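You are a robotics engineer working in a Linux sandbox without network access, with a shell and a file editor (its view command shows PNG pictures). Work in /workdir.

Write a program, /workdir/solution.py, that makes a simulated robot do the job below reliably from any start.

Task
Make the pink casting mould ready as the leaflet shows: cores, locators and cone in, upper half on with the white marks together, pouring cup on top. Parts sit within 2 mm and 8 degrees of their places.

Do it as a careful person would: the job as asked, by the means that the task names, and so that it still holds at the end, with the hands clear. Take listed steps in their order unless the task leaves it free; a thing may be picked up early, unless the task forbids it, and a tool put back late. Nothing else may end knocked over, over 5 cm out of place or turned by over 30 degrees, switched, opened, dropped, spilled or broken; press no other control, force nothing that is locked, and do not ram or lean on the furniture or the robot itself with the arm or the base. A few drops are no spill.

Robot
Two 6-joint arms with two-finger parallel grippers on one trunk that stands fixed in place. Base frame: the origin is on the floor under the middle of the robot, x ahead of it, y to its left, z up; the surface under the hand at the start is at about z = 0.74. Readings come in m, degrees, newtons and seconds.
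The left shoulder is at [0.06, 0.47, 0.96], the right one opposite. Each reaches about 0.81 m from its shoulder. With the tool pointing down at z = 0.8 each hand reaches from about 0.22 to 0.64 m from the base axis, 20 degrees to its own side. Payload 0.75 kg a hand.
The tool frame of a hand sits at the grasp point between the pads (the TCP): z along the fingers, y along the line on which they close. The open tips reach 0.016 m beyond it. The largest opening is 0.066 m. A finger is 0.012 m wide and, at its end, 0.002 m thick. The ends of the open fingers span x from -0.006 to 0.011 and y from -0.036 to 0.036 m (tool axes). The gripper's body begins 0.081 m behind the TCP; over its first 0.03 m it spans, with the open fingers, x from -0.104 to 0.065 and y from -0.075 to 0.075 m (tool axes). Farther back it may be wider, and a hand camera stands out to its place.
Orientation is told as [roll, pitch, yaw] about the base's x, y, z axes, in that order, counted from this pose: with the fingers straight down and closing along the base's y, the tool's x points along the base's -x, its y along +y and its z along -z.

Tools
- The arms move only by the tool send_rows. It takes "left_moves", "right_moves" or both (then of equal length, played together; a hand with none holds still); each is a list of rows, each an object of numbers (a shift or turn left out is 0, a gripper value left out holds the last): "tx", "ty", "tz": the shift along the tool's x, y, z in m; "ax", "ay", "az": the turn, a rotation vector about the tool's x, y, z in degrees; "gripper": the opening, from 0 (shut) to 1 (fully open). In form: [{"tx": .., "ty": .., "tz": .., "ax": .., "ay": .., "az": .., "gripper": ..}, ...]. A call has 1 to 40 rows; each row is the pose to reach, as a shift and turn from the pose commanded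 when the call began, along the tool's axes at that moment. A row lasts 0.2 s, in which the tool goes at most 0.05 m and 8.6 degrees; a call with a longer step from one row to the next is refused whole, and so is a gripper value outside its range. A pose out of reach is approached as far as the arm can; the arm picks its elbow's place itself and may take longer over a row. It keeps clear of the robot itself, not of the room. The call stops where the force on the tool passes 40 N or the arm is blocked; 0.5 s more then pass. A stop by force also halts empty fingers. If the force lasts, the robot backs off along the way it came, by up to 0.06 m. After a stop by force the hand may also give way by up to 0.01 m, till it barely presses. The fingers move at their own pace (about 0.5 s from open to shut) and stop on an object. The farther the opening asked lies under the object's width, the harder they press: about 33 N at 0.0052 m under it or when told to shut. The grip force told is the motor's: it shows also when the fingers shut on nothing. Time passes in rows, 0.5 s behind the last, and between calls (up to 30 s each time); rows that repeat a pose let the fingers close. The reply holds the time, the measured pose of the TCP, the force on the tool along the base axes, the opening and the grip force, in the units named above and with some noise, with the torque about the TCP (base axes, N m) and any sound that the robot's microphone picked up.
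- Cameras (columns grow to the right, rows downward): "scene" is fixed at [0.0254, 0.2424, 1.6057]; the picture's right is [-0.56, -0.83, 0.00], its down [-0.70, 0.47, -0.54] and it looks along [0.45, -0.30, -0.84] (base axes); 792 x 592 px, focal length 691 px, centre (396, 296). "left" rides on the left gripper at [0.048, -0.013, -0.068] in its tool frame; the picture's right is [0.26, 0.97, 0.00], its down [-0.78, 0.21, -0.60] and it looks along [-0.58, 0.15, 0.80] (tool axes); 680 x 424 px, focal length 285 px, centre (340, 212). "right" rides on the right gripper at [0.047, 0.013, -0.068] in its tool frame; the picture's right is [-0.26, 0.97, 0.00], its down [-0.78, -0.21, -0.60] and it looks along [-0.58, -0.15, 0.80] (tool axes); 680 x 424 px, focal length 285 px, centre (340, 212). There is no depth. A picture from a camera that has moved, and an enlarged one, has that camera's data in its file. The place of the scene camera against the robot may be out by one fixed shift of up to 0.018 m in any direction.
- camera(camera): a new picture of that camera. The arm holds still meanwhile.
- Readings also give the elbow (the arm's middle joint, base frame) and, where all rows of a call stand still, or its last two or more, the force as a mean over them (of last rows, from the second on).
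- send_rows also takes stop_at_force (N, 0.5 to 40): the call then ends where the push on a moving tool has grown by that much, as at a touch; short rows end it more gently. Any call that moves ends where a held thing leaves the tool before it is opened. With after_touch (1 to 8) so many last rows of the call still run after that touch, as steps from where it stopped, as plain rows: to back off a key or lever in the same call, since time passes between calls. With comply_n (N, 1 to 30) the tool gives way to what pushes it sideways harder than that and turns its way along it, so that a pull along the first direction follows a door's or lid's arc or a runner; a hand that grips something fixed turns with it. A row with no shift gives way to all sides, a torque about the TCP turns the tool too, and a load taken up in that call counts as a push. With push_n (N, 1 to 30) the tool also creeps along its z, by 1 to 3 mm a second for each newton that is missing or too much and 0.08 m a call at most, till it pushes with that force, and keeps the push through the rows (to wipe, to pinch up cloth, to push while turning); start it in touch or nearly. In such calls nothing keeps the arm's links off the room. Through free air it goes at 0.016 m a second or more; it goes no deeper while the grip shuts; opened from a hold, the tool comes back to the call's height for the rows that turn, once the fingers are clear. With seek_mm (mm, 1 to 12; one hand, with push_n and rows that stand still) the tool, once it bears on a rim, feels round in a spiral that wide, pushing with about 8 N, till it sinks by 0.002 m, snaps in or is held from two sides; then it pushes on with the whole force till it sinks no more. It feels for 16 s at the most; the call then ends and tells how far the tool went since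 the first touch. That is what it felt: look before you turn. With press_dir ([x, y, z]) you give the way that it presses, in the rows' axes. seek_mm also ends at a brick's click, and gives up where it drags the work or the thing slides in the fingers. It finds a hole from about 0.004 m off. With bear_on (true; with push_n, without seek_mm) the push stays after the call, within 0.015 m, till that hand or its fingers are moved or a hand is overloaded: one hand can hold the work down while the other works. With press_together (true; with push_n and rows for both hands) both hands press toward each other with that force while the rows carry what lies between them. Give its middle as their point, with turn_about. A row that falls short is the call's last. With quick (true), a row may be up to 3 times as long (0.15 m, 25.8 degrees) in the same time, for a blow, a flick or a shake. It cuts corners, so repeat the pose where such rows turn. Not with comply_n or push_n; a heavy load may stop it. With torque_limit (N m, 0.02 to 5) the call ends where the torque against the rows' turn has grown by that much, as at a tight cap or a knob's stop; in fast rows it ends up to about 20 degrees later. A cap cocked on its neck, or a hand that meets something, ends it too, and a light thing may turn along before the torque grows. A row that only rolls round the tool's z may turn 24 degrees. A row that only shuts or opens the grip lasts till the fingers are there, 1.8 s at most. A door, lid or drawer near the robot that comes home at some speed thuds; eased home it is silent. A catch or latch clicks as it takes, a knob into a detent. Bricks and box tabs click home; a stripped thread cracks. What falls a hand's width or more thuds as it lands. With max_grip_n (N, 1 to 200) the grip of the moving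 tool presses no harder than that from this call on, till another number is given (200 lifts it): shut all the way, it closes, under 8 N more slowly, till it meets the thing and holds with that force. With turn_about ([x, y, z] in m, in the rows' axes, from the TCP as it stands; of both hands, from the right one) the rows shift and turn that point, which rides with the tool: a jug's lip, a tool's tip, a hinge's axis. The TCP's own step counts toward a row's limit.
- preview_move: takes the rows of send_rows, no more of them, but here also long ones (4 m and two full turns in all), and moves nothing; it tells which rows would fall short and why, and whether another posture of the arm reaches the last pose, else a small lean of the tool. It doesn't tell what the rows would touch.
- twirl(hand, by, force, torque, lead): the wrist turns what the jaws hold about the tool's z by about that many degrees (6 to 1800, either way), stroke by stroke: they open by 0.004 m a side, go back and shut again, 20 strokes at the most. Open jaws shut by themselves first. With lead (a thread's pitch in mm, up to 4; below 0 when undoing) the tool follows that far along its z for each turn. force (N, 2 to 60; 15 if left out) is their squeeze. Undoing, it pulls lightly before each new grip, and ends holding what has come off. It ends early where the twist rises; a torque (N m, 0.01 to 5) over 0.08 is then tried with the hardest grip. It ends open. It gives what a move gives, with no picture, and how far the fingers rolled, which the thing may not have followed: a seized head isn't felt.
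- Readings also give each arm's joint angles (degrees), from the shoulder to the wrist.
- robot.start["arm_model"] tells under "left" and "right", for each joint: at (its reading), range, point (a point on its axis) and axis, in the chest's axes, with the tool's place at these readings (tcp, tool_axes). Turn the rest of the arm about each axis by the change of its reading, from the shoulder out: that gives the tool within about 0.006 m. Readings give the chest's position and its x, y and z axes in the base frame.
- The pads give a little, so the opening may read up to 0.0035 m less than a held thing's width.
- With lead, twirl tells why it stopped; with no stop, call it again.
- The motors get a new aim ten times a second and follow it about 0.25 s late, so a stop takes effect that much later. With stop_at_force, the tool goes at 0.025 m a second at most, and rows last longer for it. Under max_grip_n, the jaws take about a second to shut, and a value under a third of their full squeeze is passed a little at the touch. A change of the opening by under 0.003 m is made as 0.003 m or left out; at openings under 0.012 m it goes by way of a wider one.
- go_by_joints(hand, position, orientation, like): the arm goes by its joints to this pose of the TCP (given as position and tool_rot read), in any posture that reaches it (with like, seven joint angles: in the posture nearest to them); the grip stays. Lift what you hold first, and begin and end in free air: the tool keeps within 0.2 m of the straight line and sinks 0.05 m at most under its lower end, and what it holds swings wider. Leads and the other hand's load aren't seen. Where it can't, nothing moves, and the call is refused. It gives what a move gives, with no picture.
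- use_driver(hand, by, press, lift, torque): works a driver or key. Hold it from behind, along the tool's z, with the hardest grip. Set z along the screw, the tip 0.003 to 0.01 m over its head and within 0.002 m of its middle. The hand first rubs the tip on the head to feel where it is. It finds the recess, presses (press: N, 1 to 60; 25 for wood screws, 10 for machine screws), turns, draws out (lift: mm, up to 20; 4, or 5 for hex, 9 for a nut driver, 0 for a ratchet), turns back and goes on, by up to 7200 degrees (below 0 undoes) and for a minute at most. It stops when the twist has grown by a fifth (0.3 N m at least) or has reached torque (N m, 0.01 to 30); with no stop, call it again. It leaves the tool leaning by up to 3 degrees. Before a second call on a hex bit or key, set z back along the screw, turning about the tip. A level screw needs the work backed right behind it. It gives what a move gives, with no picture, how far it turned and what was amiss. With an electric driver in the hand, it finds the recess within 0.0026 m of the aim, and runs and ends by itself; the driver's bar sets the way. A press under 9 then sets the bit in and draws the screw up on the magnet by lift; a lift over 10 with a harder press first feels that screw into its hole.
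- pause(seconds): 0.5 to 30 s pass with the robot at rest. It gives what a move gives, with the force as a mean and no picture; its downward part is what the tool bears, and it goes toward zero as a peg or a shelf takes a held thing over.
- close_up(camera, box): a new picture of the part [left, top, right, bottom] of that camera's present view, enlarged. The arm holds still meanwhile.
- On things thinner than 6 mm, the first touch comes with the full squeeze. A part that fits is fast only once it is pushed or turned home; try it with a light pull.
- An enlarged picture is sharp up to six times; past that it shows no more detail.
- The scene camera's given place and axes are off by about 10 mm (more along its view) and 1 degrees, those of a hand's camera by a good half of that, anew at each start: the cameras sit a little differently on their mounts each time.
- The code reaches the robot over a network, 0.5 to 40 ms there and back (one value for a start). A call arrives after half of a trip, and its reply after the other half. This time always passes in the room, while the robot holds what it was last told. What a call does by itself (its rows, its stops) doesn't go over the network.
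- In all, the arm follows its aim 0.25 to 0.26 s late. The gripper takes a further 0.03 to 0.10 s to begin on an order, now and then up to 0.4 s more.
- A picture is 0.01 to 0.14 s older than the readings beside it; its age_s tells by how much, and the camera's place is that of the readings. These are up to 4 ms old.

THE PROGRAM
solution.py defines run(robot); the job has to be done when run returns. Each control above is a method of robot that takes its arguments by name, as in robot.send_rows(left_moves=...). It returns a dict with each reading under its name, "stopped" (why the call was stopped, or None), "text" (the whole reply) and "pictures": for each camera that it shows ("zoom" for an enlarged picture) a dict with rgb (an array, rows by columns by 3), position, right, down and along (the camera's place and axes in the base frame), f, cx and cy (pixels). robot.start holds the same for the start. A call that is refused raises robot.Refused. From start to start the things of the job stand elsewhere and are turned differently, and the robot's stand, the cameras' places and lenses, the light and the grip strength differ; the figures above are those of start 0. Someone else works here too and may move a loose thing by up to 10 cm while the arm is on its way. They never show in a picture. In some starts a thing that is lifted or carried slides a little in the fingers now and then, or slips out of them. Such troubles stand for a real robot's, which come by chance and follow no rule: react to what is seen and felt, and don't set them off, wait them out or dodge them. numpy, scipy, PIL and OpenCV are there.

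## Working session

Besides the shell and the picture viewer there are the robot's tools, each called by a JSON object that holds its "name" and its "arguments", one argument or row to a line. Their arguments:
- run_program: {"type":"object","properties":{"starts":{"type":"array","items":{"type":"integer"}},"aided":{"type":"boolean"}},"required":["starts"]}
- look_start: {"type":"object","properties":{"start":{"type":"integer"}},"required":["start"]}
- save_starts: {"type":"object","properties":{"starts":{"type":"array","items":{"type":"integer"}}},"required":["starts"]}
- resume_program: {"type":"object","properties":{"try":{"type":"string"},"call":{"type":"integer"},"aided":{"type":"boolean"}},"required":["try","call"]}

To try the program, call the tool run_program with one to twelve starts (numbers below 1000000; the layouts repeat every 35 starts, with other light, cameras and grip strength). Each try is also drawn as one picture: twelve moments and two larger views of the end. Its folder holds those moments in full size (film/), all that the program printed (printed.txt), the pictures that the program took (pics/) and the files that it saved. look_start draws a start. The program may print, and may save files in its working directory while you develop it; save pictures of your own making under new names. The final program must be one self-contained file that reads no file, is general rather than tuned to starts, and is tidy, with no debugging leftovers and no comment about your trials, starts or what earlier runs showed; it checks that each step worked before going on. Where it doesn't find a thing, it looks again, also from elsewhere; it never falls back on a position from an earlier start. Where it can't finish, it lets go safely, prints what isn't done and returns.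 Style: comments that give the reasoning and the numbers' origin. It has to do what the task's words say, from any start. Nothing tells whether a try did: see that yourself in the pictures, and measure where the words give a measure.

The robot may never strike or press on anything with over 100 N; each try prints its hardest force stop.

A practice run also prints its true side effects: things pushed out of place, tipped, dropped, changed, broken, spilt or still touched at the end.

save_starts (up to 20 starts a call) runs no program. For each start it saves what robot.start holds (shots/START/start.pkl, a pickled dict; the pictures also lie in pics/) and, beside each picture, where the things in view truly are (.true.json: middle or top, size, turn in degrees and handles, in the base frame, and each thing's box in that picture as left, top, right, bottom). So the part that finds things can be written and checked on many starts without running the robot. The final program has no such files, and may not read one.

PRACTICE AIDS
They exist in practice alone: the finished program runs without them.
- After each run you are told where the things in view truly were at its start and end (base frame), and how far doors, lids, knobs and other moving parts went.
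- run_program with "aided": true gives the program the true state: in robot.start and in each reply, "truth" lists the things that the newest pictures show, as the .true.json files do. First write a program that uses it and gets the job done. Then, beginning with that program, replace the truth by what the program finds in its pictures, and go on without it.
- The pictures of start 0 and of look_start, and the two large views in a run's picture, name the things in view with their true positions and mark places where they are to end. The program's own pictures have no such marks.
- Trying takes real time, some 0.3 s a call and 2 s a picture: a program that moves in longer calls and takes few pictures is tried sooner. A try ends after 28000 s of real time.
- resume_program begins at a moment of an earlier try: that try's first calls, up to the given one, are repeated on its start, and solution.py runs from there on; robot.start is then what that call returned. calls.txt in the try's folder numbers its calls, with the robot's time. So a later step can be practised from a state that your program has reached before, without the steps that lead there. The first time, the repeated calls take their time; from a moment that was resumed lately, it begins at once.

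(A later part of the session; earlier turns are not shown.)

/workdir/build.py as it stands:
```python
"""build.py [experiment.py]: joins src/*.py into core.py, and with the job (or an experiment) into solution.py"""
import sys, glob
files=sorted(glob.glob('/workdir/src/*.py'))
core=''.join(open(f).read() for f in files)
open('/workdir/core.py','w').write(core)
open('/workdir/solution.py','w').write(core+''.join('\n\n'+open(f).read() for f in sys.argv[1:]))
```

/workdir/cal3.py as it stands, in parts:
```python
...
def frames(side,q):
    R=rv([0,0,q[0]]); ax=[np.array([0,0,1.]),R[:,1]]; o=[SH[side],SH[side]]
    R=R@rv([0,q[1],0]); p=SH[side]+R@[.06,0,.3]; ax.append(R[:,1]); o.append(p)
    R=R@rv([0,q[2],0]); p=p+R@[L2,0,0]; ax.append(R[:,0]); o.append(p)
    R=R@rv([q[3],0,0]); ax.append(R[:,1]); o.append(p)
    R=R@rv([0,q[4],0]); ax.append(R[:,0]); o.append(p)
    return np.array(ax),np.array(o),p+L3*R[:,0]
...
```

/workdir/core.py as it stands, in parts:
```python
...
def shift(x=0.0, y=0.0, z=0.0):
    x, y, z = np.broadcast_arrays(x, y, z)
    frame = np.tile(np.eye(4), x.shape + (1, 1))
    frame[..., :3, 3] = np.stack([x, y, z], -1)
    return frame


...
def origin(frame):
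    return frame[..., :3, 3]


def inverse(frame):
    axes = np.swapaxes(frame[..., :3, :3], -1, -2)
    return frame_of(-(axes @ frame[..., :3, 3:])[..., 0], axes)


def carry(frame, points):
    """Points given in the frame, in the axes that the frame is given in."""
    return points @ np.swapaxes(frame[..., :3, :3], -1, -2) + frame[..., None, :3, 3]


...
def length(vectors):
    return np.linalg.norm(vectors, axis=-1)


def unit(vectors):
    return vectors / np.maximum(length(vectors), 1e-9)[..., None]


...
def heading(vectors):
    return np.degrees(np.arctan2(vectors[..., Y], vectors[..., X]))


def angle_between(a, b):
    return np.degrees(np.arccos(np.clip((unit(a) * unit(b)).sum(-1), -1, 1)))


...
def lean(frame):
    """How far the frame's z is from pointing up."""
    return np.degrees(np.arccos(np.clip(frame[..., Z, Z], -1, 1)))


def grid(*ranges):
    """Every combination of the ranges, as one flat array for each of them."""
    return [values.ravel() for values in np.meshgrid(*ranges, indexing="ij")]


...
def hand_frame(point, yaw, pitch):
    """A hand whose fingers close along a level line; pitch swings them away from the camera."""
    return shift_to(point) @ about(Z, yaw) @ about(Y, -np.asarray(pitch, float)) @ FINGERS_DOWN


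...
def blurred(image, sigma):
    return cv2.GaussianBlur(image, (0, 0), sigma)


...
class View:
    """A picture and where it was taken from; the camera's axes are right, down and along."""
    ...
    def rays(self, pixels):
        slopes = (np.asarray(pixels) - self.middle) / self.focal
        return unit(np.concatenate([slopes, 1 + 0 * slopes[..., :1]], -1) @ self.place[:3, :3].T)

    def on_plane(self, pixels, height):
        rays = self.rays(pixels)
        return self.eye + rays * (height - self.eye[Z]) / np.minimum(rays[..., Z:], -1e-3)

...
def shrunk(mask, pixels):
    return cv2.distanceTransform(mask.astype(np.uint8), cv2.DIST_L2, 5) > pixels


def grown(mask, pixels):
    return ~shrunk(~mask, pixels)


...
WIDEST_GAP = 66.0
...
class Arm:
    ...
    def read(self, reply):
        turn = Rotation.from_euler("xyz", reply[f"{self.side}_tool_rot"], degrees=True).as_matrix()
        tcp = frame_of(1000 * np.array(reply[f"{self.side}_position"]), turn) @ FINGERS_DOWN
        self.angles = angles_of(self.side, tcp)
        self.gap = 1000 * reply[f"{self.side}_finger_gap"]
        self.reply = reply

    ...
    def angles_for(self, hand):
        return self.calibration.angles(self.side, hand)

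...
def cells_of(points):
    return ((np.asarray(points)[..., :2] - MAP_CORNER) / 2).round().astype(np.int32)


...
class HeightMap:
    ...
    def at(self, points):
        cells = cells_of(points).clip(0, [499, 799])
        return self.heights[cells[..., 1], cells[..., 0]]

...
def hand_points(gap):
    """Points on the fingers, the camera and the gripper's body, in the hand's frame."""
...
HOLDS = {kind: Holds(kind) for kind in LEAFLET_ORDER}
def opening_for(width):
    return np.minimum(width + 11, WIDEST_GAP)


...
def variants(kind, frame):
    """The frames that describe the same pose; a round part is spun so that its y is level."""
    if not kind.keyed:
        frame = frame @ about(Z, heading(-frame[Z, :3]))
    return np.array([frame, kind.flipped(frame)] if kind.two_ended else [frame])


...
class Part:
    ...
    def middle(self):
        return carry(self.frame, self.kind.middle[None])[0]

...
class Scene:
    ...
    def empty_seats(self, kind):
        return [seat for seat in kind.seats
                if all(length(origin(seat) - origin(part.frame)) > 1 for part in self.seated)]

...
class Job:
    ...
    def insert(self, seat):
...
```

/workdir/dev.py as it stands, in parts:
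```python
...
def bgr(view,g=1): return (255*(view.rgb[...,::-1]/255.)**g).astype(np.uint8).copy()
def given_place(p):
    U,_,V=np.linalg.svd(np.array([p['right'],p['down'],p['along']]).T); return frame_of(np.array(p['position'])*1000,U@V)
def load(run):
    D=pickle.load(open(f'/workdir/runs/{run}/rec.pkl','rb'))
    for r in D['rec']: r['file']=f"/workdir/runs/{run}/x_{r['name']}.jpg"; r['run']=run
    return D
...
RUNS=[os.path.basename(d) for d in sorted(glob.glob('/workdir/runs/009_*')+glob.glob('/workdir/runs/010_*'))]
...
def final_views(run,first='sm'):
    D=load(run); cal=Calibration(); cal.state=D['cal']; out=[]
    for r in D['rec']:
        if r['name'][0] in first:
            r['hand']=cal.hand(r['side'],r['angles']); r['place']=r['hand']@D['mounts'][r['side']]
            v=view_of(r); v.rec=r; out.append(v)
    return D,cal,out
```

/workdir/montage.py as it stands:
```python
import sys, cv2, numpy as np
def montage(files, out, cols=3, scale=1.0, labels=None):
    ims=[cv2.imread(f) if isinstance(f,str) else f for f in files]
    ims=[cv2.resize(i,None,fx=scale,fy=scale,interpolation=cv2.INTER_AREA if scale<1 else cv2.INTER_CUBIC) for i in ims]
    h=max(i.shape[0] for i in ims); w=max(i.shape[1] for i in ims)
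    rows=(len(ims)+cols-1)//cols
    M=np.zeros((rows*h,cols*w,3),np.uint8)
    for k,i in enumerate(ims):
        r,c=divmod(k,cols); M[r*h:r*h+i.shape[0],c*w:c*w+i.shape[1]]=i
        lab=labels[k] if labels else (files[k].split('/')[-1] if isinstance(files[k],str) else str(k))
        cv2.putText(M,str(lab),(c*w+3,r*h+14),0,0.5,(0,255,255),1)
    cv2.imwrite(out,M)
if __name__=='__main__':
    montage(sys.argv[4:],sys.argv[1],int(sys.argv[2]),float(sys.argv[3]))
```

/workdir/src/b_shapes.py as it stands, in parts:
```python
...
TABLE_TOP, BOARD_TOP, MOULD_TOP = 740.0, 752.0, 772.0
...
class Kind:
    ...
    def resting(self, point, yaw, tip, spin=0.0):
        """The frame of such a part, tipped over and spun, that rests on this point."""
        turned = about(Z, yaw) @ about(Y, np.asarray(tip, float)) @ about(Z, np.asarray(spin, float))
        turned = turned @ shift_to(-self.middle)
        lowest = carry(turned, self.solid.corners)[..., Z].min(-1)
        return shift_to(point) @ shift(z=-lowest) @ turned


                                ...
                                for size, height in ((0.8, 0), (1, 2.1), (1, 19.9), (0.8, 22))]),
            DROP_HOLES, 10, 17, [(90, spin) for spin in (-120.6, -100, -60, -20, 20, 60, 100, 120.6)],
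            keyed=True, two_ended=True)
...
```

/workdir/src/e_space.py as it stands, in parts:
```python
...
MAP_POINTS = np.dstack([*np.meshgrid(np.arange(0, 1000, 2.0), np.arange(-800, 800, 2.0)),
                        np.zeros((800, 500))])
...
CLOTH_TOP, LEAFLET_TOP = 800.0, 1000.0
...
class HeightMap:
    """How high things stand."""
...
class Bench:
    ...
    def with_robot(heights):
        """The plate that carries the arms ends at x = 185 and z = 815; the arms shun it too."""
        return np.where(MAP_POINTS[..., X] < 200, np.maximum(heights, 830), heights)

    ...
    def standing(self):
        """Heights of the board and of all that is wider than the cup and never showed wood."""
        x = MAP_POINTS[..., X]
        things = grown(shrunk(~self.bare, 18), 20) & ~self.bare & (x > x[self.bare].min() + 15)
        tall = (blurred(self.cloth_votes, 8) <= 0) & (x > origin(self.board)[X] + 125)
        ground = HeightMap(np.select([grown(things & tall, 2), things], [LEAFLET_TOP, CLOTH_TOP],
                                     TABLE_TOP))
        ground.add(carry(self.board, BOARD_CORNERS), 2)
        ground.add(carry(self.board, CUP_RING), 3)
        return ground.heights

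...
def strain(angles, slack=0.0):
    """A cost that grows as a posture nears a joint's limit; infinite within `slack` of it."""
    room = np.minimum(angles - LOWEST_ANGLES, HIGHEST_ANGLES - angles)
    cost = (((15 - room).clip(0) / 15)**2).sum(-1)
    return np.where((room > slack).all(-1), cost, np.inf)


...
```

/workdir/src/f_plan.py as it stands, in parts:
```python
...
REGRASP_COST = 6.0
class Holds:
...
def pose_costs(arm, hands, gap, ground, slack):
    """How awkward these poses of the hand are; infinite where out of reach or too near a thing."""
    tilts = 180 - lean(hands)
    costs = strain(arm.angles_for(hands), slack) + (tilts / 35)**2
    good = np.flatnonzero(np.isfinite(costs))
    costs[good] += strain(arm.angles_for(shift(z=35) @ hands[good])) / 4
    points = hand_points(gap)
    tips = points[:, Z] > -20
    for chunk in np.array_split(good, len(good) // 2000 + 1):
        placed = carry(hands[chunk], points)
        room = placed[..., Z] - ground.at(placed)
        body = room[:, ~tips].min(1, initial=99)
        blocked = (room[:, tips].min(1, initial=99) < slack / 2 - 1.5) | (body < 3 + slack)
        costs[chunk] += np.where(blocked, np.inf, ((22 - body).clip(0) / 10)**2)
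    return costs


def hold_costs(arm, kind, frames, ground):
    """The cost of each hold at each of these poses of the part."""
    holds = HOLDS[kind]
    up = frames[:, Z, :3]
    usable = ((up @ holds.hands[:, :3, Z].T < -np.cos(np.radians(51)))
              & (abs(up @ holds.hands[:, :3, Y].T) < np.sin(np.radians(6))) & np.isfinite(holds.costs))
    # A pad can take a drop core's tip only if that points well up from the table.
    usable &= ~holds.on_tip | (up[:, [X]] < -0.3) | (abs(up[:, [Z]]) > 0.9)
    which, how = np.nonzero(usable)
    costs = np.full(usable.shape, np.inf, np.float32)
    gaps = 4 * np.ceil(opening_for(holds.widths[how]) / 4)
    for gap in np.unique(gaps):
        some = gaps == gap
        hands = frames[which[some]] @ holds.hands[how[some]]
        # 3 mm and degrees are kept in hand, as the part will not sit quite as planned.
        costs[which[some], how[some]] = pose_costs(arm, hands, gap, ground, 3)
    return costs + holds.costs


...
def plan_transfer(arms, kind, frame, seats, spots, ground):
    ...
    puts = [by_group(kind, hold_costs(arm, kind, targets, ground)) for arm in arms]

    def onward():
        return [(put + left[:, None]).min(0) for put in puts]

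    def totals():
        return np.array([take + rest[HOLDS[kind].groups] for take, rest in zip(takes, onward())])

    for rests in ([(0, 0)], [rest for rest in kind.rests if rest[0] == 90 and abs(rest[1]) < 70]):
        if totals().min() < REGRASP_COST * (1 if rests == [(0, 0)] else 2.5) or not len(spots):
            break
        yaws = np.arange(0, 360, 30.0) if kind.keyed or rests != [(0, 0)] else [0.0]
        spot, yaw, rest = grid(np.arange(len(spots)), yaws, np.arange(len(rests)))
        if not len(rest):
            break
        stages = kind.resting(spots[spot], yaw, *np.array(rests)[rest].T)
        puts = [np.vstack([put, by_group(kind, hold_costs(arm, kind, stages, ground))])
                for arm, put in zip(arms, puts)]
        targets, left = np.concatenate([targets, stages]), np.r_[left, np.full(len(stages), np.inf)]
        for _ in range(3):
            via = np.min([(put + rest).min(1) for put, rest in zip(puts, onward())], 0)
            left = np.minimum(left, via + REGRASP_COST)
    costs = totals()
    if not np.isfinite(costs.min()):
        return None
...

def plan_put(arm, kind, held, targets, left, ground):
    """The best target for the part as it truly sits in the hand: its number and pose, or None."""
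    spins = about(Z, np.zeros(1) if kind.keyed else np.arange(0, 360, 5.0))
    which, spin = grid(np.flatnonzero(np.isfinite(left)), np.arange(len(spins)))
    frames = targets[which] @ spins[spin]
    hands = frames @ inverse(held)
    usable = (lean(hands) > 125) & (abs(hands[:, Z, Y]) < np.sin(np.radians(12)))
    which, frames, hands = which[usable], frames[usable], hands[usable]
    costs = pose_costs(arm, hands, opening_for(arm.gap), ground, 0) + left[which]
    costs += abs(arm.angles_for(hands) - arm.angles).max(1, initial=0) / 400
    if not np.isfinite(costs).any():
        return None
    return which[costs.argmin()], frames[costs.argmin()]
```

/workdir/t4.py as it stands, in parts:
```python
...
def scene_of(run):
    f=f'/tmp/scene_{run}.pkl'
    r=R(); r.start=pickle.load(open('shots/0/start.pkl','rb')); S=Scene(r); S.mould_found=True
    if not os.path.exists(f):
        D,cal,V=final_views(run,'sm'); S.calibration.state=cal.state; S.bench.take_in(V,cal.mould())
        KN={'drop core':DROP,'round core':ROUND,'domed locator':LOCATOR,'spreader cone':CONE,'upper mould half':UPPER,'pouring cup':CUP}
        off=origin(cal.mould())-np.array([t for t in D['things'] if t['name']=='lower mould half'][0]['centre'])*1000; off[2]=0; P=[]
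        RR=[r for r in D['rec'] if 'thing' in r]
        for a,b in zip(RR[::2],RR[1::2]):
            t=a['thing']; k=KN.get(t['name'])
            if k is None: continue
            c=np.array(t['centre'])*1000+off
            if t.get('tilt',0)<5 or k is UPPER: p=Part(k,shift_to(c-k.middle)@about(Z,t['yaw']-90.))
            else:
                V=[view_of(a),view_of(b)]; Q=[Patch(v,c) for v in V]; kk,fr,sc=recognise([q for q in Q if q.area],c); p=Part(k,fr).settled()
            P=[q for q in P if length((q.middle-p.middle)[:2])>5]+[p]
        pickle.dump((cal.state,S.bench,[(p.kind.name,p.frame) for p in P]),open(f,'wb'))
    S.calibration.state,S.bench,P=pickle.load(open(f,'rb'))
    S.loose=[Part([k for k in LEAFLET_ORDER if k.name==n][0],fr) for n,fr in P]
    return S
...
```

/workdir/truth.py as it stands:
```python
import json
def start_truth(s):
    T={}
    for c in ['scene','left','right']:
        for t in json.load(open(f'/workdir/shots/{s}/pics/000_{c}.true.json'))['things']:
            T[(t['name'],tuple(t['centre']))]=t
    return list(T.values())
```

```bash
cd /workdir; python - <<'EOF'
import pickle
s=pickle.load(open('shots/0/start.pkl','rb'))
for j in s['arm_model']['left']['joints'] if 'joints' in s['arm_model']['left'] else [s['arm_model']['left']]: print(j)
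EOF
python - <<'EOF'
import sys; sys.path.insert(0,'/workdir')
from truth import *
for s in range(35):
    T=start_truth(s); b=[t for t in T if t['name']=='mould board']; m=[t for t in T if t['name']=='lower mould half']
    out=[f"{t['name'].split()[0]}({t['centre'][0]*1000:.0f},{t['centre'][1]*1000:.0f},{t['centre'][2]*1000:.0f} t{t['tilt']} y{t['yaw']:.0f})" for t in T if t.get('tilt',0)>5 and t['name']!='folded work t-shirt']
    print(s,b and b[0]['centre'][:2],m and (m[0]['centre'][:2],m[0]['yaw']) if m and b and m[0]['centre'][:2]!=b[0]['centre'][:2] else '',len(T),*out)
EOF
```

```text
{'at': [40.76, 8.11, 0.0, 84.67, 0.13, 87.91, 40.66], 'range': [[-175.0, 175.0], [-104.0, 70.0], [0.0, 0.0], [2.0, 178.0], [-175.0, 175.0], [-105.0, 126.0], [-175.0, 175.0]], 'point': [[0.06, 0.47, -0.048], [0.06, 0.47, 0.0], [0.06, 0.47, 0.0], [0.1367, 0.4039, 0.2886], [0.288, 0.2734, 0.2789], [0.3637, 0.2082, 0.274], [0.3626, 0.2089, 0.1693]], 'axis': [[0.0, 0.0, -1.0], [0.6529, 0.7574, 0.0], [0.0, 0.0, 0.0], [0.6529, 0.7574, 0.0], [-0.7565, 0.6522, 0.0485], [0.6529, 0.7575, -0.0023], [0.0106, -0.0061, 0.9999]], 'slides': [False, False, False, False, False, False, False], 'tcp': [0.3616, 0.2094, 0.0743], 'tool_axes': [[-1.0, 0.0009, 0.0098], [0.001, 1.0, 0.0061], [-0.0098, 0.0061, -0.9999]]}
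0 [0.46, -0.073]  16 spreader(618,28,750 t137 y142)
1 []  16 drop(598,-143,745 t90 y-82) domed(319,-81,747 t90 y91)
2 [0.41, -0.073]  16 drop(267,-84,749 t90 y-89) drop(265,35,749 t90 y-92) spreader(545,62,757 t35 y-93)
3 [0.41, 0.027]  16
4 [0.41, 0.027]  16 drop(547,203,749 t90 y94)
5 [0.41, -0.023]  16 domed(556,-69,747 t90 y89) spreader(564,-9,750 t137 y144)
6 [0.41, -0.023]  16 drop(559,-23,745 t90 y-79) domed(244,-23,747 t90 y92) spreader(275,149,757 t33 y-125)
7 [0.46, -0.073]  16 drop(590,254,748 t90 y166) round(316,154,747 t90 y90)
8 [0.41, -0.073]  16
9 [0.46, -0.073]  16 drop(609,111,745 t90 y-91) drop(320,-51,745 t90 y92) spreader(325,-121,757 t33 y-169)
10 [0.41, -0.023]  16 spreader(562,100,750 t137 y53)
11 [0.46, -0.073]  16 round(323,-80,747 t90 y-92) round(605,178,747 t90 y-92)
12 [0.451, -0.03]  16
13 [0.41, -0.073] ([0.381, -0.063], 5.0) 16 spreader(544,-102,757 t36 y-82)
14 []  16 spreader(325,-3,757 t33 y5)
15 [0.41, -0.023]  16 drop(274,93,745 t90 y98) spreader(562,-7,750 t137 y-33)
16 [0.51, -0.073]  16 domed(364,202,747 t90 y-90) pouring(654,152,760 t67 y174)
17 [0.46, -0.073]  16 round(607,158,747 t90 y-91) spreader(595,103,757 t34 y83)
18 [0.41, -0.073] ([0.395, -0.056], -1.0) 16
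19 [0.46, -0.073]  16 drop(607,-99,749 t90 y110) drop(606,235,749 t90 y77) drop(606,-40,749 t90 y-89)
20 [0.46, -0.023]  16 domed(317,208,747 t90 y-80) spreader(616,137,750 t137 y114) pouring(628,224,759 t68 y90)
21 [0.41, -0.073]  16 domed(239,90,747 t90 y91)
22 [0.46, -0.073]  16 spreader(305,-35,750 t137 y110)
23 []  16 round(556,233,747 t90 y90)
24 [0.46, -0.073]  16 round(597,200,747 t90 y91) spreader(593,29,757 t38 y-71)
25 [0.41, -0.073]  16 spreader(276,49,757 t34 y-132)
26 [0.41, -0.073]  16 drop(543,38,746 t90 y-91) domed(556,-144,747 t90 y-90) spreader(566,-60,750 t137 y-14)
27 [0.41, -0.023]  16 round(266,193,747 t90 y-90) spreader(545,107,757 t33 y-98)
28 [0.458, -0.075]  16 round(325,191,747 t90 y-90) domed(292,-116,747 t90 y-50)
29 []  16
30 [0.41, -0.023]  16 drop(272,67,745 t90 y90)
31 [0.41, -0.023] ([0.324, -0.016], -92.0) 16 pouring(572,270,760 t67 y-3)
32 [0.46, -0.073]  16 drop(328,-20,745 t90 y87) round(312,149,747 t90 y-91)
33 [0.46, -0.023]  16 round(322,77,747 t90 y-89) domed(627,-73,747 t90 y118)
34 [0.41, -0.023]  16 drop(558,93,745 t90 y-89) spreader(569,-96,750 t137 y128)
```

```bash
cd /workdir; cat > sv.py <<'EOF'
from dev import *
D,cal,V=final_views('009_start6','sm')
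ims=[bgr(v,.8) for v in V]
montage(ims,'v/m.png',4,.7,[v.rec['name'] for v in V])
EOF
python sv.py
```

```text
(no output)
```

View /workdir/v/m.png

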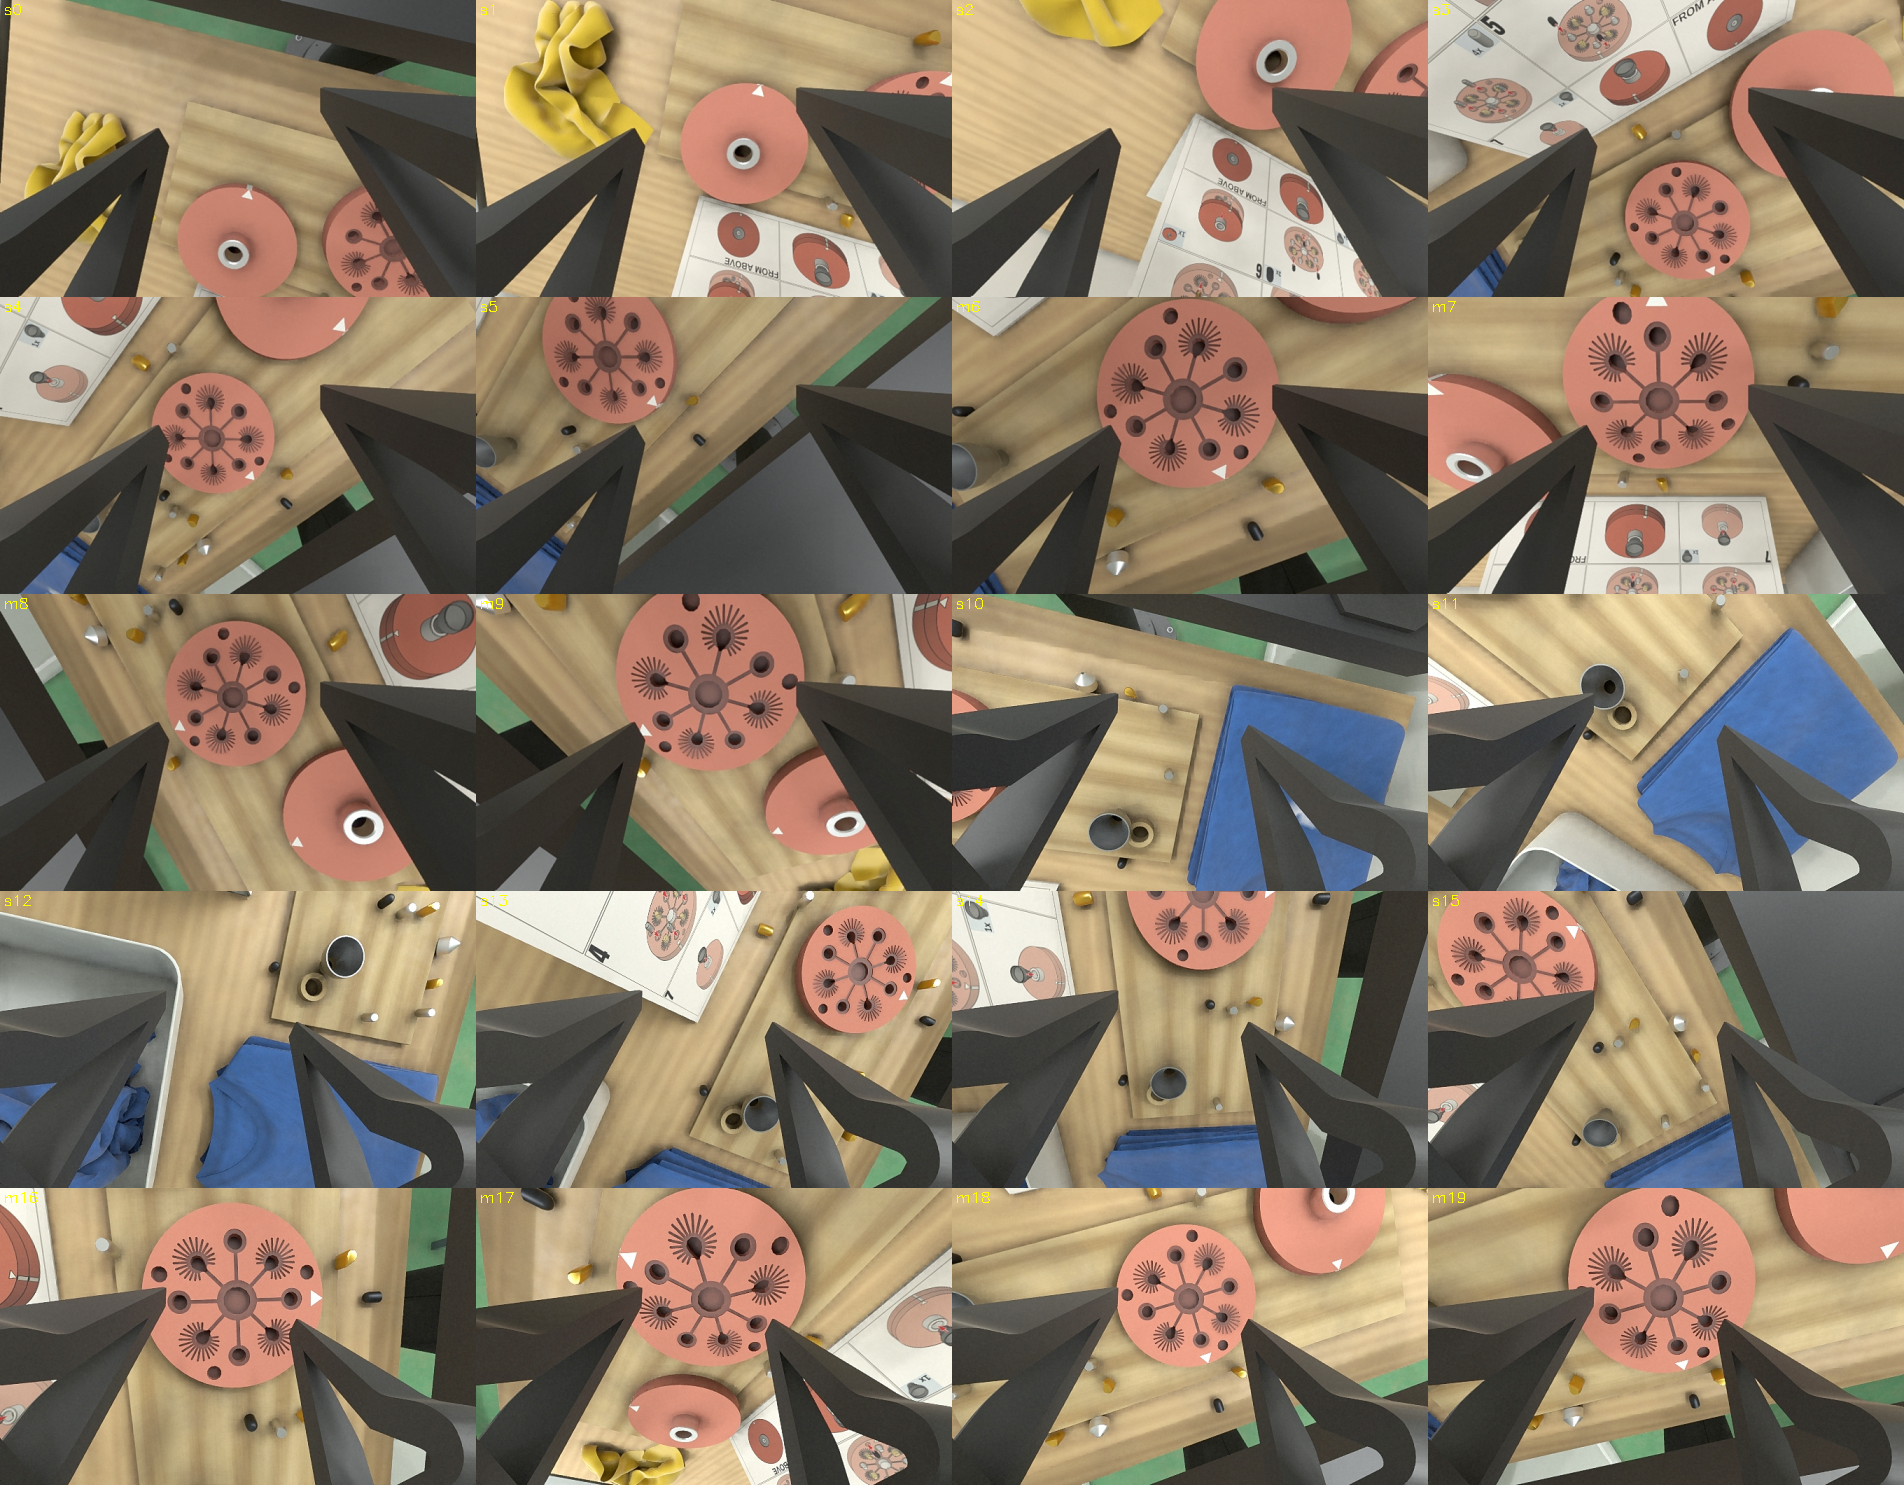

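```bash
cd /workdir; cat > sv.py <<'EOF'
from dev import *
D,cal,V=final_views('009_start6','sm'); V={v.rec['name']:v for v in V}
def f(name,o,corner,foot,side):
    v=V[name]; px=lambda p:(np.array(p,float)-o)/.7
    c=v.on_plane(px(corner),740); d=unit(v.on_plane(px(foot),740)-c); r=v.rays(px(side))
    p=v.eye+r*((c-v.eye)@d)/(r@d); print(name,c,d,p-c,'lean',angle_between(p-c,[0,0,1]))
f('s13',(476,891),(697,1021),(775,891),(505,925))
f('s2',(952,0),(1197,114),(1428,258),(1108,296))
f('s1',(476,0),(700,196),(950,250),(672,296))
f('m7',(476,297),(868,497),(520,494),(882,594))
EOF
python sv.py
```

```text
s13 [594.65 144.89 740.  ] [-0.1  -0.99  0.  ] [ 15.26  -1.56 298.66] lean 2.9400327443021577
s2 [ 591.56 -270.3   740.  ] [0.06 1.   0.  ] [181.76 -10.82 180.29] lean 45.28336652915455
s1 [ 593.58 -272.68  740.  ] [-0.06  1.    0.  ] [ -5.62  -0.35 178.02] lean 1.810922124023226
m7 [601.44 243.62 740.  ] [-0.02 -1.    0.  ] [ 94.9   -2.28 108.72] lean 41.12597762586821
```

```bash
cd /workdir; cat >> sv.py <<'EOF'
f('m7',(1428,297),(1765,497),(1520,496),(1783,594))
f('s4',(0,297),(70,425),(160,300),(0,415))
s=pickle.load(open('shots/0/start.pkl','rb')); p=s['pictures']['scene']; v=View(p,given_place(p))
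c=v.on_plane(np.array([438.,150]),740); d=unit(v.on_plane(np.array([300.,240]),740)-c); r=v.rays(np.array([340.,0])); q=v.eye+r*((c-v.eye)@d)/(r@d); print(c,d,q-c,angle_between(q-c,[0,0,1]))
c2=c+420*d; r=v.rays(np.array([138.,97])); q=v.eye+r*((c2-v.eye)@d)/(r@d); print(c2,q-c2,angle_between(q-c2,[0,0,1]))
EOF
python sv.py | tail -4
```

```text
m7 [600.44 150.55 740.  ] [-0.02 -1.    0.  ] [ 67.86  -1.16 116.18] lean 30.29319642835473
s4 [594.85 147.21 740.  ] [-0.01 -1.    0.  ] [38.72 -0.57 69.16] lean 29.2478484579584
[ 697.84 -294.49  740.  ] [-0.13  0.99  0.  ] [251.72  32.59 158.09] 58.083846113120146
[643.91 122.03 740.  ] [110.86  14.35 284.29] 21.465093629087338
```

```bash
cd /workdir; cat > sv.py <<'EOF'
from dev import *
import itertools
sift=cv2.SIFT_create(); bf=cv2.BFMatcher()
for run in RUNS:
    D,cal,V=final_views(run,'sm'); F=[]
    for v in V:
        k,d=sift.detectAndCompute(cv2.cvtColor(v.rgb,cv2.COLOR_RGB2GRAY),v.free); F.append((np.array([x.pt for x in k]),d))
    P=[]
    for i,j in itertools.combinations(range(len(V)),2):
        if F[i][1] is None or F[j][1] is None or len(F[j][1])<2: continue
        for m,n in bf.knnMatch(F[i][1],F[j][1],k=2):
            if m.distance>.7*n.distance: continue
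            a,b=V[i].rays(F[i][0][m.queryIdx]),V[j].rays(F[j][0][m.trainIdx])
            if angle_between(a,b)<12: continue
            t=np.linalg.lstsq(np.c_[a,-b],V[j].eye-V[i].eye,rcond=None)[0]; p,q=V[i].eye+t[0]*a,V[j].eye+t[1]*b
            if length(p-q)<2 and t.min()>0 and p[2]>745 and p[0]>570 and abs(p[1])<300: P.append((p+q)/2)
    P=np.array(P); best=(0,)
    rng=np.random.default_rng(0)
    if len(P)<6: print(run,len(P)); continue
    for _ in range(2000):
        a,b,c=P[rng.choice(len(P),3,False)]; n=unit(np.cross(b-a,c-a)); 
        if length(n)<.5: continue
        inl=abs((P-a)@n)<2
        if inl.sum()>best[0]: best=(inl.sum(),inl)
    Q=P[best[1]]; n=np.linalg.svd(Q-Q.mean(0))[2][2]; n*=np.sign(n[2])
    print(run,len(P),len(Q),'lean %.1f'%(90-angle_between(n,[0,0,1])),'heading %.0f'%heading(-n),'z',Q[:,2].min().round(),Q[:,2].max().round())
EOF
timeout 500 python sv.py
```

```text
009_start20 7 5 lean 89.9 heading -77 z 759.0 761.0
009_start6 132 123 lean 30.2 heading -1 z 747.0 877.0
010_start0 12 9 lean 29.6 heading 10 z 756.0 798.0
010_start13 32 26 lean 29.1 heading -8 z 748.0 838.0
010_start16 21 11 lean 77.8 heading -19 z 748.0 817.0
010_start18 0
010_start2 13 11 lean 29.1 heading -12 z 753.0 849.0
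010_start23 27 16 lean 31.0 heading 3 z 748.0 830.0
010_start31 8 5 lean 46.5 heading 5 z 760.0 786.0
010_start34 2
```

```bash
cd /workdir; python - <<'EOF'
def sub(path, old, new):
    s=open(path).read(); assert s.count(old)==1,(path,old,s.count(old)); open(path,'w').write(s.replace(old,new))
sub('src/e_space.py','''        x = MAP_POINTS[..., X]
        things = grown(shrunk(~self.bare, 18), 20) & ~self.bare & (x > x[self.bare].min() + 15)
        tall = (blurred(self.cloth_votes, 8) <= 0) & (x > origin(self.board)[X] + 125)
        ground = HeightMap(np.select([grown(things & tall, 2), things], [LEAFLET_TOP, CLOTH_TOP],
                                     TABLE_TOP))
''','''        x, y, _ = np.moveaxis(MAP_POINTS - origin(self.board), -1, 0)
        things = grown(shrunk(~self.bare, 18), 20) & ~self.bare & (x > x[self.bare].min() + 15)
        tall = grown(things & (blurred(self.cloth_votes, 8) <= 0) & (x > 125), 1)
        # Behind the board stands the leaflet, which leans back by 30 degrees; then comes a bin.
        foot = cv2.erode(np.where(tall, x, 999).min(1, keepdims=True), np.ones((25, 1)))
        slope = np.where(y < 260, (TABLE_TOP + 4 + 1.8 * (x - foot)).clip(max=LEAFLET_TOP), LEAFLET_TOP)
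        ground = HeightMap(np.select([tall, things], [slope, CLOTH_TOP], TABLE_TOP))
''')
sub('src/f_plan.py','''    usable = ((up @ holds.hands[:, :3, Z].T < -np.cos(np.radians(51)))
              & (abs(up @ holds.hands[:, :3, Y].T) < np.sin(np.radians(6))) & np.isfinite(holds.costs))
''','''    usable = ((up @ holds.hands[:, :3, Z].T < -np.cos(np.radians(53)))
              & (abs(up @ holds.hands[:, :3, Y].T) < np.sin(np.radians(22))) & np.isfinite(holds.costs))
''')
sub('src/f_plan.py','''    costs = strain(arm.angles_for(hands), slack) + (tilts / 35)**2
''','''    costs = strain(arm.angles_for(hands), slack) + (tilts / 35)**2 + (hands[:, Z, Y] / 0.2)**2
''')
sub('src/f_plan.py','''    for rests in ([(0, 0)], [rest for rest in kind.rests if rest[0] == 90 and abs(rest[1]) < 70]):
        if totals().min() < REGRASP_COST * (1 if rests == [(0, 0)] else 2.5) or not len(spots):
            break
        yaws = np.arange(0, 360, 30.0) if kind.keyed or rests != [(0, 0)] else [0.0]
        spot, yaw, rest = grid(np.arange(len(spots)), yaws, np.arange(len(rests)))
        if not len(rest):
            break
        stages = kind.resting(spots[spot], yaw, *np.array(rests)[rest].T)
''','''    # Ways with a stop are only worked out while they might be cheaper than the best so far.
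    for number, (tip, spin) in enumerate(kind.rests):
        if totals().min() < REGRASP_COST * (2.5 if number else 1) or not len(spots):
            break
        spot, yaw = grid(np.arange(len(spots)), np.arange(0, 360, 30.0 if tip or kind.keyed else 360))
        stages = kind.resting(spots[spot], yaw, tip, spin)
''')
sub('src/f_plan.py','''(lean(hands) > 125) & (abs(hands[:, Z, Y]) < np.sin(np.radians(12)))''','''(lean(hands) > 122) & (abs(hands[:, Z, Y]) < np.sin(np.radians(28)))''')
sub('src/b_shapes.py','''[(90, spin) for spin in (-120.6, -100, -60, -20, 20, 60, 100, 120.6)]''','''[(90, spin) for spin in (20, -20, 60, -60, 100, -100, 120.6, -120.6)]''')
sub('t4.py','''    S.calibration.state,S.bench,P=pickle.load(open(f,'rb'))
''','''    S.calibration.state,S.bench,P=pickle.load(open(f,'rb')); S.bench.fixed=S.bench.with_robot(S.bench.standing())
''')
EOF
python build.py; timeout 570 python t4.py
```

```text
009_start20 co:l23/23(137,1.3s)l22/25(137,0.6s)l45/45 dr:r0/0 dr:l10/10 dr:l30/30 dr:l20/20 ro:l10/10 ro:l10/10 ro:l25/25 ro:l30/30 lo: NOPLAN[lean 0 head 0 [572.   6. 762.] takes [0, 0] puts [[469, 91, 38], [164, 14, 214]]] lo:l10/10 lo:l0/0(90,0.7s)l40/50 up:r10/10 po:l18/18(67,1.0s)l32/35
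009_start6 co:l9/25 dr:r0/0 dr: NOPLAN[lean 90 head 11 [561. -20. 746.] takes [0, 0] puts [[384, 133, 347], [56, 239, 456]]] dr:l0/0 dr:l10/10 ro:r15/15 ro:l0/0 ro:l20/20 ro:l20/20 lo: NOPLAN[lean 47 head 0 [220. -27. 740.] takes [0, 0] puts [[456, 223, 66], [236, 37, 357]]] lo:l5/5 lo:l5/5 up:r0/0 po:l10/10
010_start0 co: NOPLAN[lean 137 head -3 [611.  30. 750.] takes [0, 0] puts [[435], [76]]] dr:r0/0 dr:l15/15 dr:r20/20 dr:l5/5(0,1.6s)r0/0 ro:r0/0 ro:l15/15 ro:r30/30 ro:l40/40 lo:l20/20 lo:l25/25 lo:l0/0(0,0.2s)r10/10 up:r0/0 po:l25/25
010_start13 co:r7/40 dr:l25/25 dr:r10/10 dr:l25/25 dr:l10/10 ro:l5/5 ro:l10/10 ro:l20/20 ro:l25/25 lo:l5/5 lo:l5/5 lo:l40/40 up:r0/0 po:l15/15
010_start16 co:l40/40 dr:r0/0 dr:r20/20 dr:l25/25 dr:l0/0(0,1.1s)r20/20 ro:r0/0 ro:l25/25 ro:l5/5(0,0.2s)r5/5 ro:r40/40 lo:r30/30 lo:l30/30 lo:l45/45(90,0.2s)r20/20 up:r10/10 po:l38/38(67,0.6s)r32/35
010_start18 co:r5/5 dr:r0/0 dr:l5/5 dr:l25/25 dr:l20/20 ro:l5/5 ro:l10/10 ro:l25/25 ro:l30/30 lo:l35/35 lo:l10/10 lo:l40/40 up:r0/0 po:l15/15
010_start2 co:l16/50 dr:r3/0(90,1.9s)r45/45 dr:l3/0(90,2.0s)r50/40 dr:r15/15 dr:r35/35 ro:l10/10 ro:l15/15 ro:l30/30 ro:l35/35 lo:r10/10 lo:l15/15 lo:l20/20 up:r0/0 po:l20/20
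010_start23 co:l20/20 dr:r0/0 dr:l5/5 dr:l20/20 dr:l25/25 ro:l10/10 ro:l10/10 ro:l25/25 ro:l0/0(90,0.6s)r45/45 lo:l0/0 lo:r15/15 lo:l35/35 up:r0/0 po:l20/20
010_start31 co:l10/10 dr:l20/20 dr:l5/5 dr:l0/0 dr:l10/10 ro:l0/0 ro:l0/0 ro:l5/5 ro:l10/10 lo:l10/10 lo:l0/0 lo:l15/15 up:r0/0 po:l12/8(67,0.9s)l32/35
010_start34 co:r20/50(137,1.5s)r45/45 dr:l24/19(90,5.8s)l31/30(90,5.5s)r40/50 dr:l0/0 dr:l15/15 dr:l15/15 ro:r0/0 ro:l0/0 ro:l5/5 ro:l20/20 lo:l0/0 lo:l5/5 lo:l25/25 up:r0/0 po:l10/10
```

```bash
cd /workdir; cat > sv.py <<'EOF'
from t4 import *
ims=[]
for run,xy in (('009_start20',(572,6)),('009_start6',(561,-20)),('010_start0',(611,30)),('009_start6',(220,-27))):
    S=scene_of(run); part=min(S.loose,key=lambda p:length(p.middle[:2]-xy)); g=S.ground(part); H=HOLDS[part.kind]
    print(run,part.kind.name,part.middle,part.frame[:3,:3].round(2).tolist(),g.at(part.middle),[ (p.kind.name,p.middle.round()) for p in S.loose if p is not part and length(p.middle-part.middle)<70])
    for f in variants(part.kind,part.frame):
      for a in S.arms:
        hands=f@H.hands; ok=(lean(hands)>125)&(abs(hands[:,2,1])<.37); q=a.angles_for(hands); reach=ok&np.isfinite(strain(q,3))
        rows=[]
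        for i in np.flatnonzero(reach):
            P=hand_points(opening_for(H.widths[i])); W=carry(hands[i],P); room=W[:,2]-g.at(W); tips=P[:,2]>-20
            rows.append((min(room[tips].min(),room[~tips].min()-6),i,H.on_tip[i],round(180-lean(hands[i])),round(hands[i,2,1],2),room[tips].min().round(1),W[tips][room[tips].argmin()].round(),room[~tips].min().round(1),P[~tips][room[~tips].argmin()].round(),W[~tips][room[~tips].argmin()].round()))
        print('  ',a.side,ok.sum(),reach.sum()); [print('      ',*r) for r in sorted(rows,key=lambda r:-r[0])[:2]]
    im=cv2.applyColorMap((np.log(g.heights-735)*45).clip(0,255).astype(np.uint8),cv2.COLORMAP_JET); c=cells_of(part.middle); cv2.circle(im,c.tolist(),3,(255,255,255),-1)
    ims.append(cv2.resize(im[c[1]-80:c[1]+80,c[0]-80:c[0]+80][::-1],None,fx=3,fy=3,interpolation=0))
montage(ims,'v/m.png',4,1)
EOF
python sv.py
```

```text
009_start20 locator [572.06   6.25 762.  ] [[-0.64, 0.77, 0.0], [-0.77, -0.64, 0.0], [0.0, 0.0, 1.0]] 752.0 []
   right 828 31
       2.416936413450344 2492 False 40 0.0 7.2 [577.  -7. 759.] 8.4 [ 12.  15. -34.] [539.   5. 780.]
       -2.7313190675179158 2421 False 45 0.0 7.0 [575.  -7. 759.] 3.3 [ 60. -32. -78.] [493. -57. 775.]
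   left 828 40
       3.123525080706713 459 False 45 0.0 7.0 [560.   4. 759.] 9.1 [-20.  33. -46.] [525.  37. 781.]
       -1.976070989384766 1915 False 35 0.0 7.4 [560.  -1. 759.] 4.0 [ 10. -24. -24.] [541.   7. 776.]
009_start6 drop core [560.62 -19.89 746.5 ] [[-0.17, 0.09, 0.98], [0.87, -0.46, 0.19], [0.47, 0.88, 0.0]] 740.0 [('round core', array([530., -75., 763.]))]
   right 190 24
       -4.704885650007441 1931 True 31 0.31 -3.4 [566. -35. 737.] 1.3 [ 18. -40. -60.] [537. -80. 775.]
       -7.338644825280426 589 True 31 -0.31 -3.4 [566. -35. 737.] -1.3 [-24.  41. -60.] [531. -81. 773.]
   left 190 0
   right 190 32
       -5.717062169747692 911 True 35 0.03 1.2 [550.  -9. 741.] 0.3 [-107.  -30. -110.] [403. -21. 772.]
       -8.055544147292494 841 True 26 -0.14 -0.4 [555. -39. 740.] -2.1 [-20.  35. -46.] [527. -69. 772.]
   left 190 0
010_start0 cone [611.1   29.91 750.25] [[-0.73, -0.07, 0.68], [-0.12, 0.99, -0.03], [-0.67, -0.11, -0.73]] 740.0 []
   right 304 0
   left 304 0
009_start6 locator [219.77 -27.   739.63] [[0.63, 0.27, 0.73], [-0.39, 0.92, 0.0], [-0.67, -0.29, 0.68]] 740.0 []
   right 296 259
       -1.8874326823467982 1324 False 7 0.0 -1.9 [226. -13. 738.] 10.5 [-45. -75. -97.] [188.  48. 840.]
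       -2.281735281332544 1325 False 12 0.0 -2.3 [226. -13. 738.] 13.0 [-45. -75. -97.] [197.  48. 843.]
   left 296 178
       -1.8874326823467982 1324 False 7 0.0 -1.9 [226. -13. 738.] 10.5 [-45. -75. -97.] [188.  48. 840.]
       -2.281735281332544 1325 False 12 0.0 -2.3 [226. -13. 738.] 13.0 [-45. -75. -97.] [197.  48. 843.]
```

```bash
cd /workdir; python - <<'EOF'
def sub(path, old, new):
    s=open(path).read(); assert s.count(old)==1,(path,old,s.count(old)); open(path,'w').write(s.replace(old,new))
sub('src/f_plan.py','''    costs = strain(arm.angles_for(hands), slack) + (tilts''','''    costs = strain(arm.angles_for(hands), max(slack, 0)) + (tilts''')
sub('src/f_plan.py','''def plan_put(''','''def plan_pinch(arms, kind, frame, ground):
    """A hold, square or not, on a part that no proper one reaches: arm, hand and width, or None.

    It serves to bring the part nearer. At need the margins for the ground are used up.
    """
    point = carry(frame, np.array([kind.middle if kind.two_ended else [0, 0, kind.grip_height]]))[0]
    hands = hand_frame(point, *grid(np.arange(0, 360, 5.0), np.arange(-50, 51, 2.5)))
    across = carry(inverse(hands) @ frame, kind.solid.corners)[..., Y]
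    widths = np.ptp(across, axis=1)
    hands = hands @ shift(0, (across.max(1) + across.min(1)) / 2, 2.5)
    askew = abs(hands[:, :3, Y] @ frame[:3, Z])
    for slack in (2, -1, -4):
        costs = np.array([graded_costs(arm, hands, widths, ground, slack) + 4 * askew for arm in arms])
        costs[:, widths > WIDEST_GAP - 5] = np.inf
        arm, best = np.unravel_index(costs.argmin(), costs.shape)
        if np.isfinite(costs[arm, best]):
            return arms[arm], hands[best], widths[best]
    return None


def plan_put(''')
sub('src/f_plan.py','''    gaps = 4 * np.ceil(opening_for(holds.widths[how]) / 4)
    for gap in np.unique(gaps):
        some = gaps == gap
        hands = frames[which[some]] @ holds.hands[how[some]]
        # 3 mm and degrees are kept in hand, as the part will not sit quite as planned.
        costs[which[some], how[some]] = pose_costs(arm, hands, gap, ground, 3)
''','''    # 3 mm and degrees are kept in hand, as the part will not sit quite as planned.
    costs[which, how] = graded_costs(arm, frames[which] @ holds.hands[how], holds.widths[how], ground, 3)
''')
sub('src/f_plan.py','''def hold_costs(''','''def graded_costs(arm, hands, widths, ground, slack):
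    """The pose costs for hands that are each opened for a grip of its own width."""
    costs, gaps = np.zeros(len(hands)), 2 * np.round(opening_for(widths) / 2)
    for gap in np.unique(gaps):
        costs[gaps == gap] = pose_costs(arm, hands[gaps == gap], gap, ground, slack)
    return costs


def hold_costs(''')
sub('t4.py','''            g=S.ground(part)
''','''            g=S.ground(part); pin=plan_pinch(S.arms,kind,part.frame,g)
            if pin:
                P=hand_points(opening_for(pin[2])); W=carry(pin[1],P); room=W[:,2]-g.at(W); tips=P[:,2]>-20
                S.loose.remove(part); S.seated.append(Part(kind,S.empty_seats(kind)[0]))
                return s+' PINCH[%s %.0f askew %.0f w %.0f room %.1f %.1f]'%(pin[0].side,180-lean(pin[1]),90-angle_between(pin[1][:3,1],part.frame[:3,2]),pin[2],room[tips].min(),room[~tips].min())
''')
EOF
python build.py; timeout 570 python t4.py | grep -o "^[^ ]*\|[a-z][a-z]: [PN][^]]*]"
```

```text
009_start20
009_start6
dr: PINCH[right 30 askew -14 w 21 room 1.8 8.0]
lo: PINCH[right 8 askew -0 w 14 room -1.9 10.8]
010_start0
co: PINCH[left 42 askew 18 w 29 room 4.7 12.7]
010_start13
010_start16
010_start18
010_start2
010_start23
010_start31
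010_start34
```

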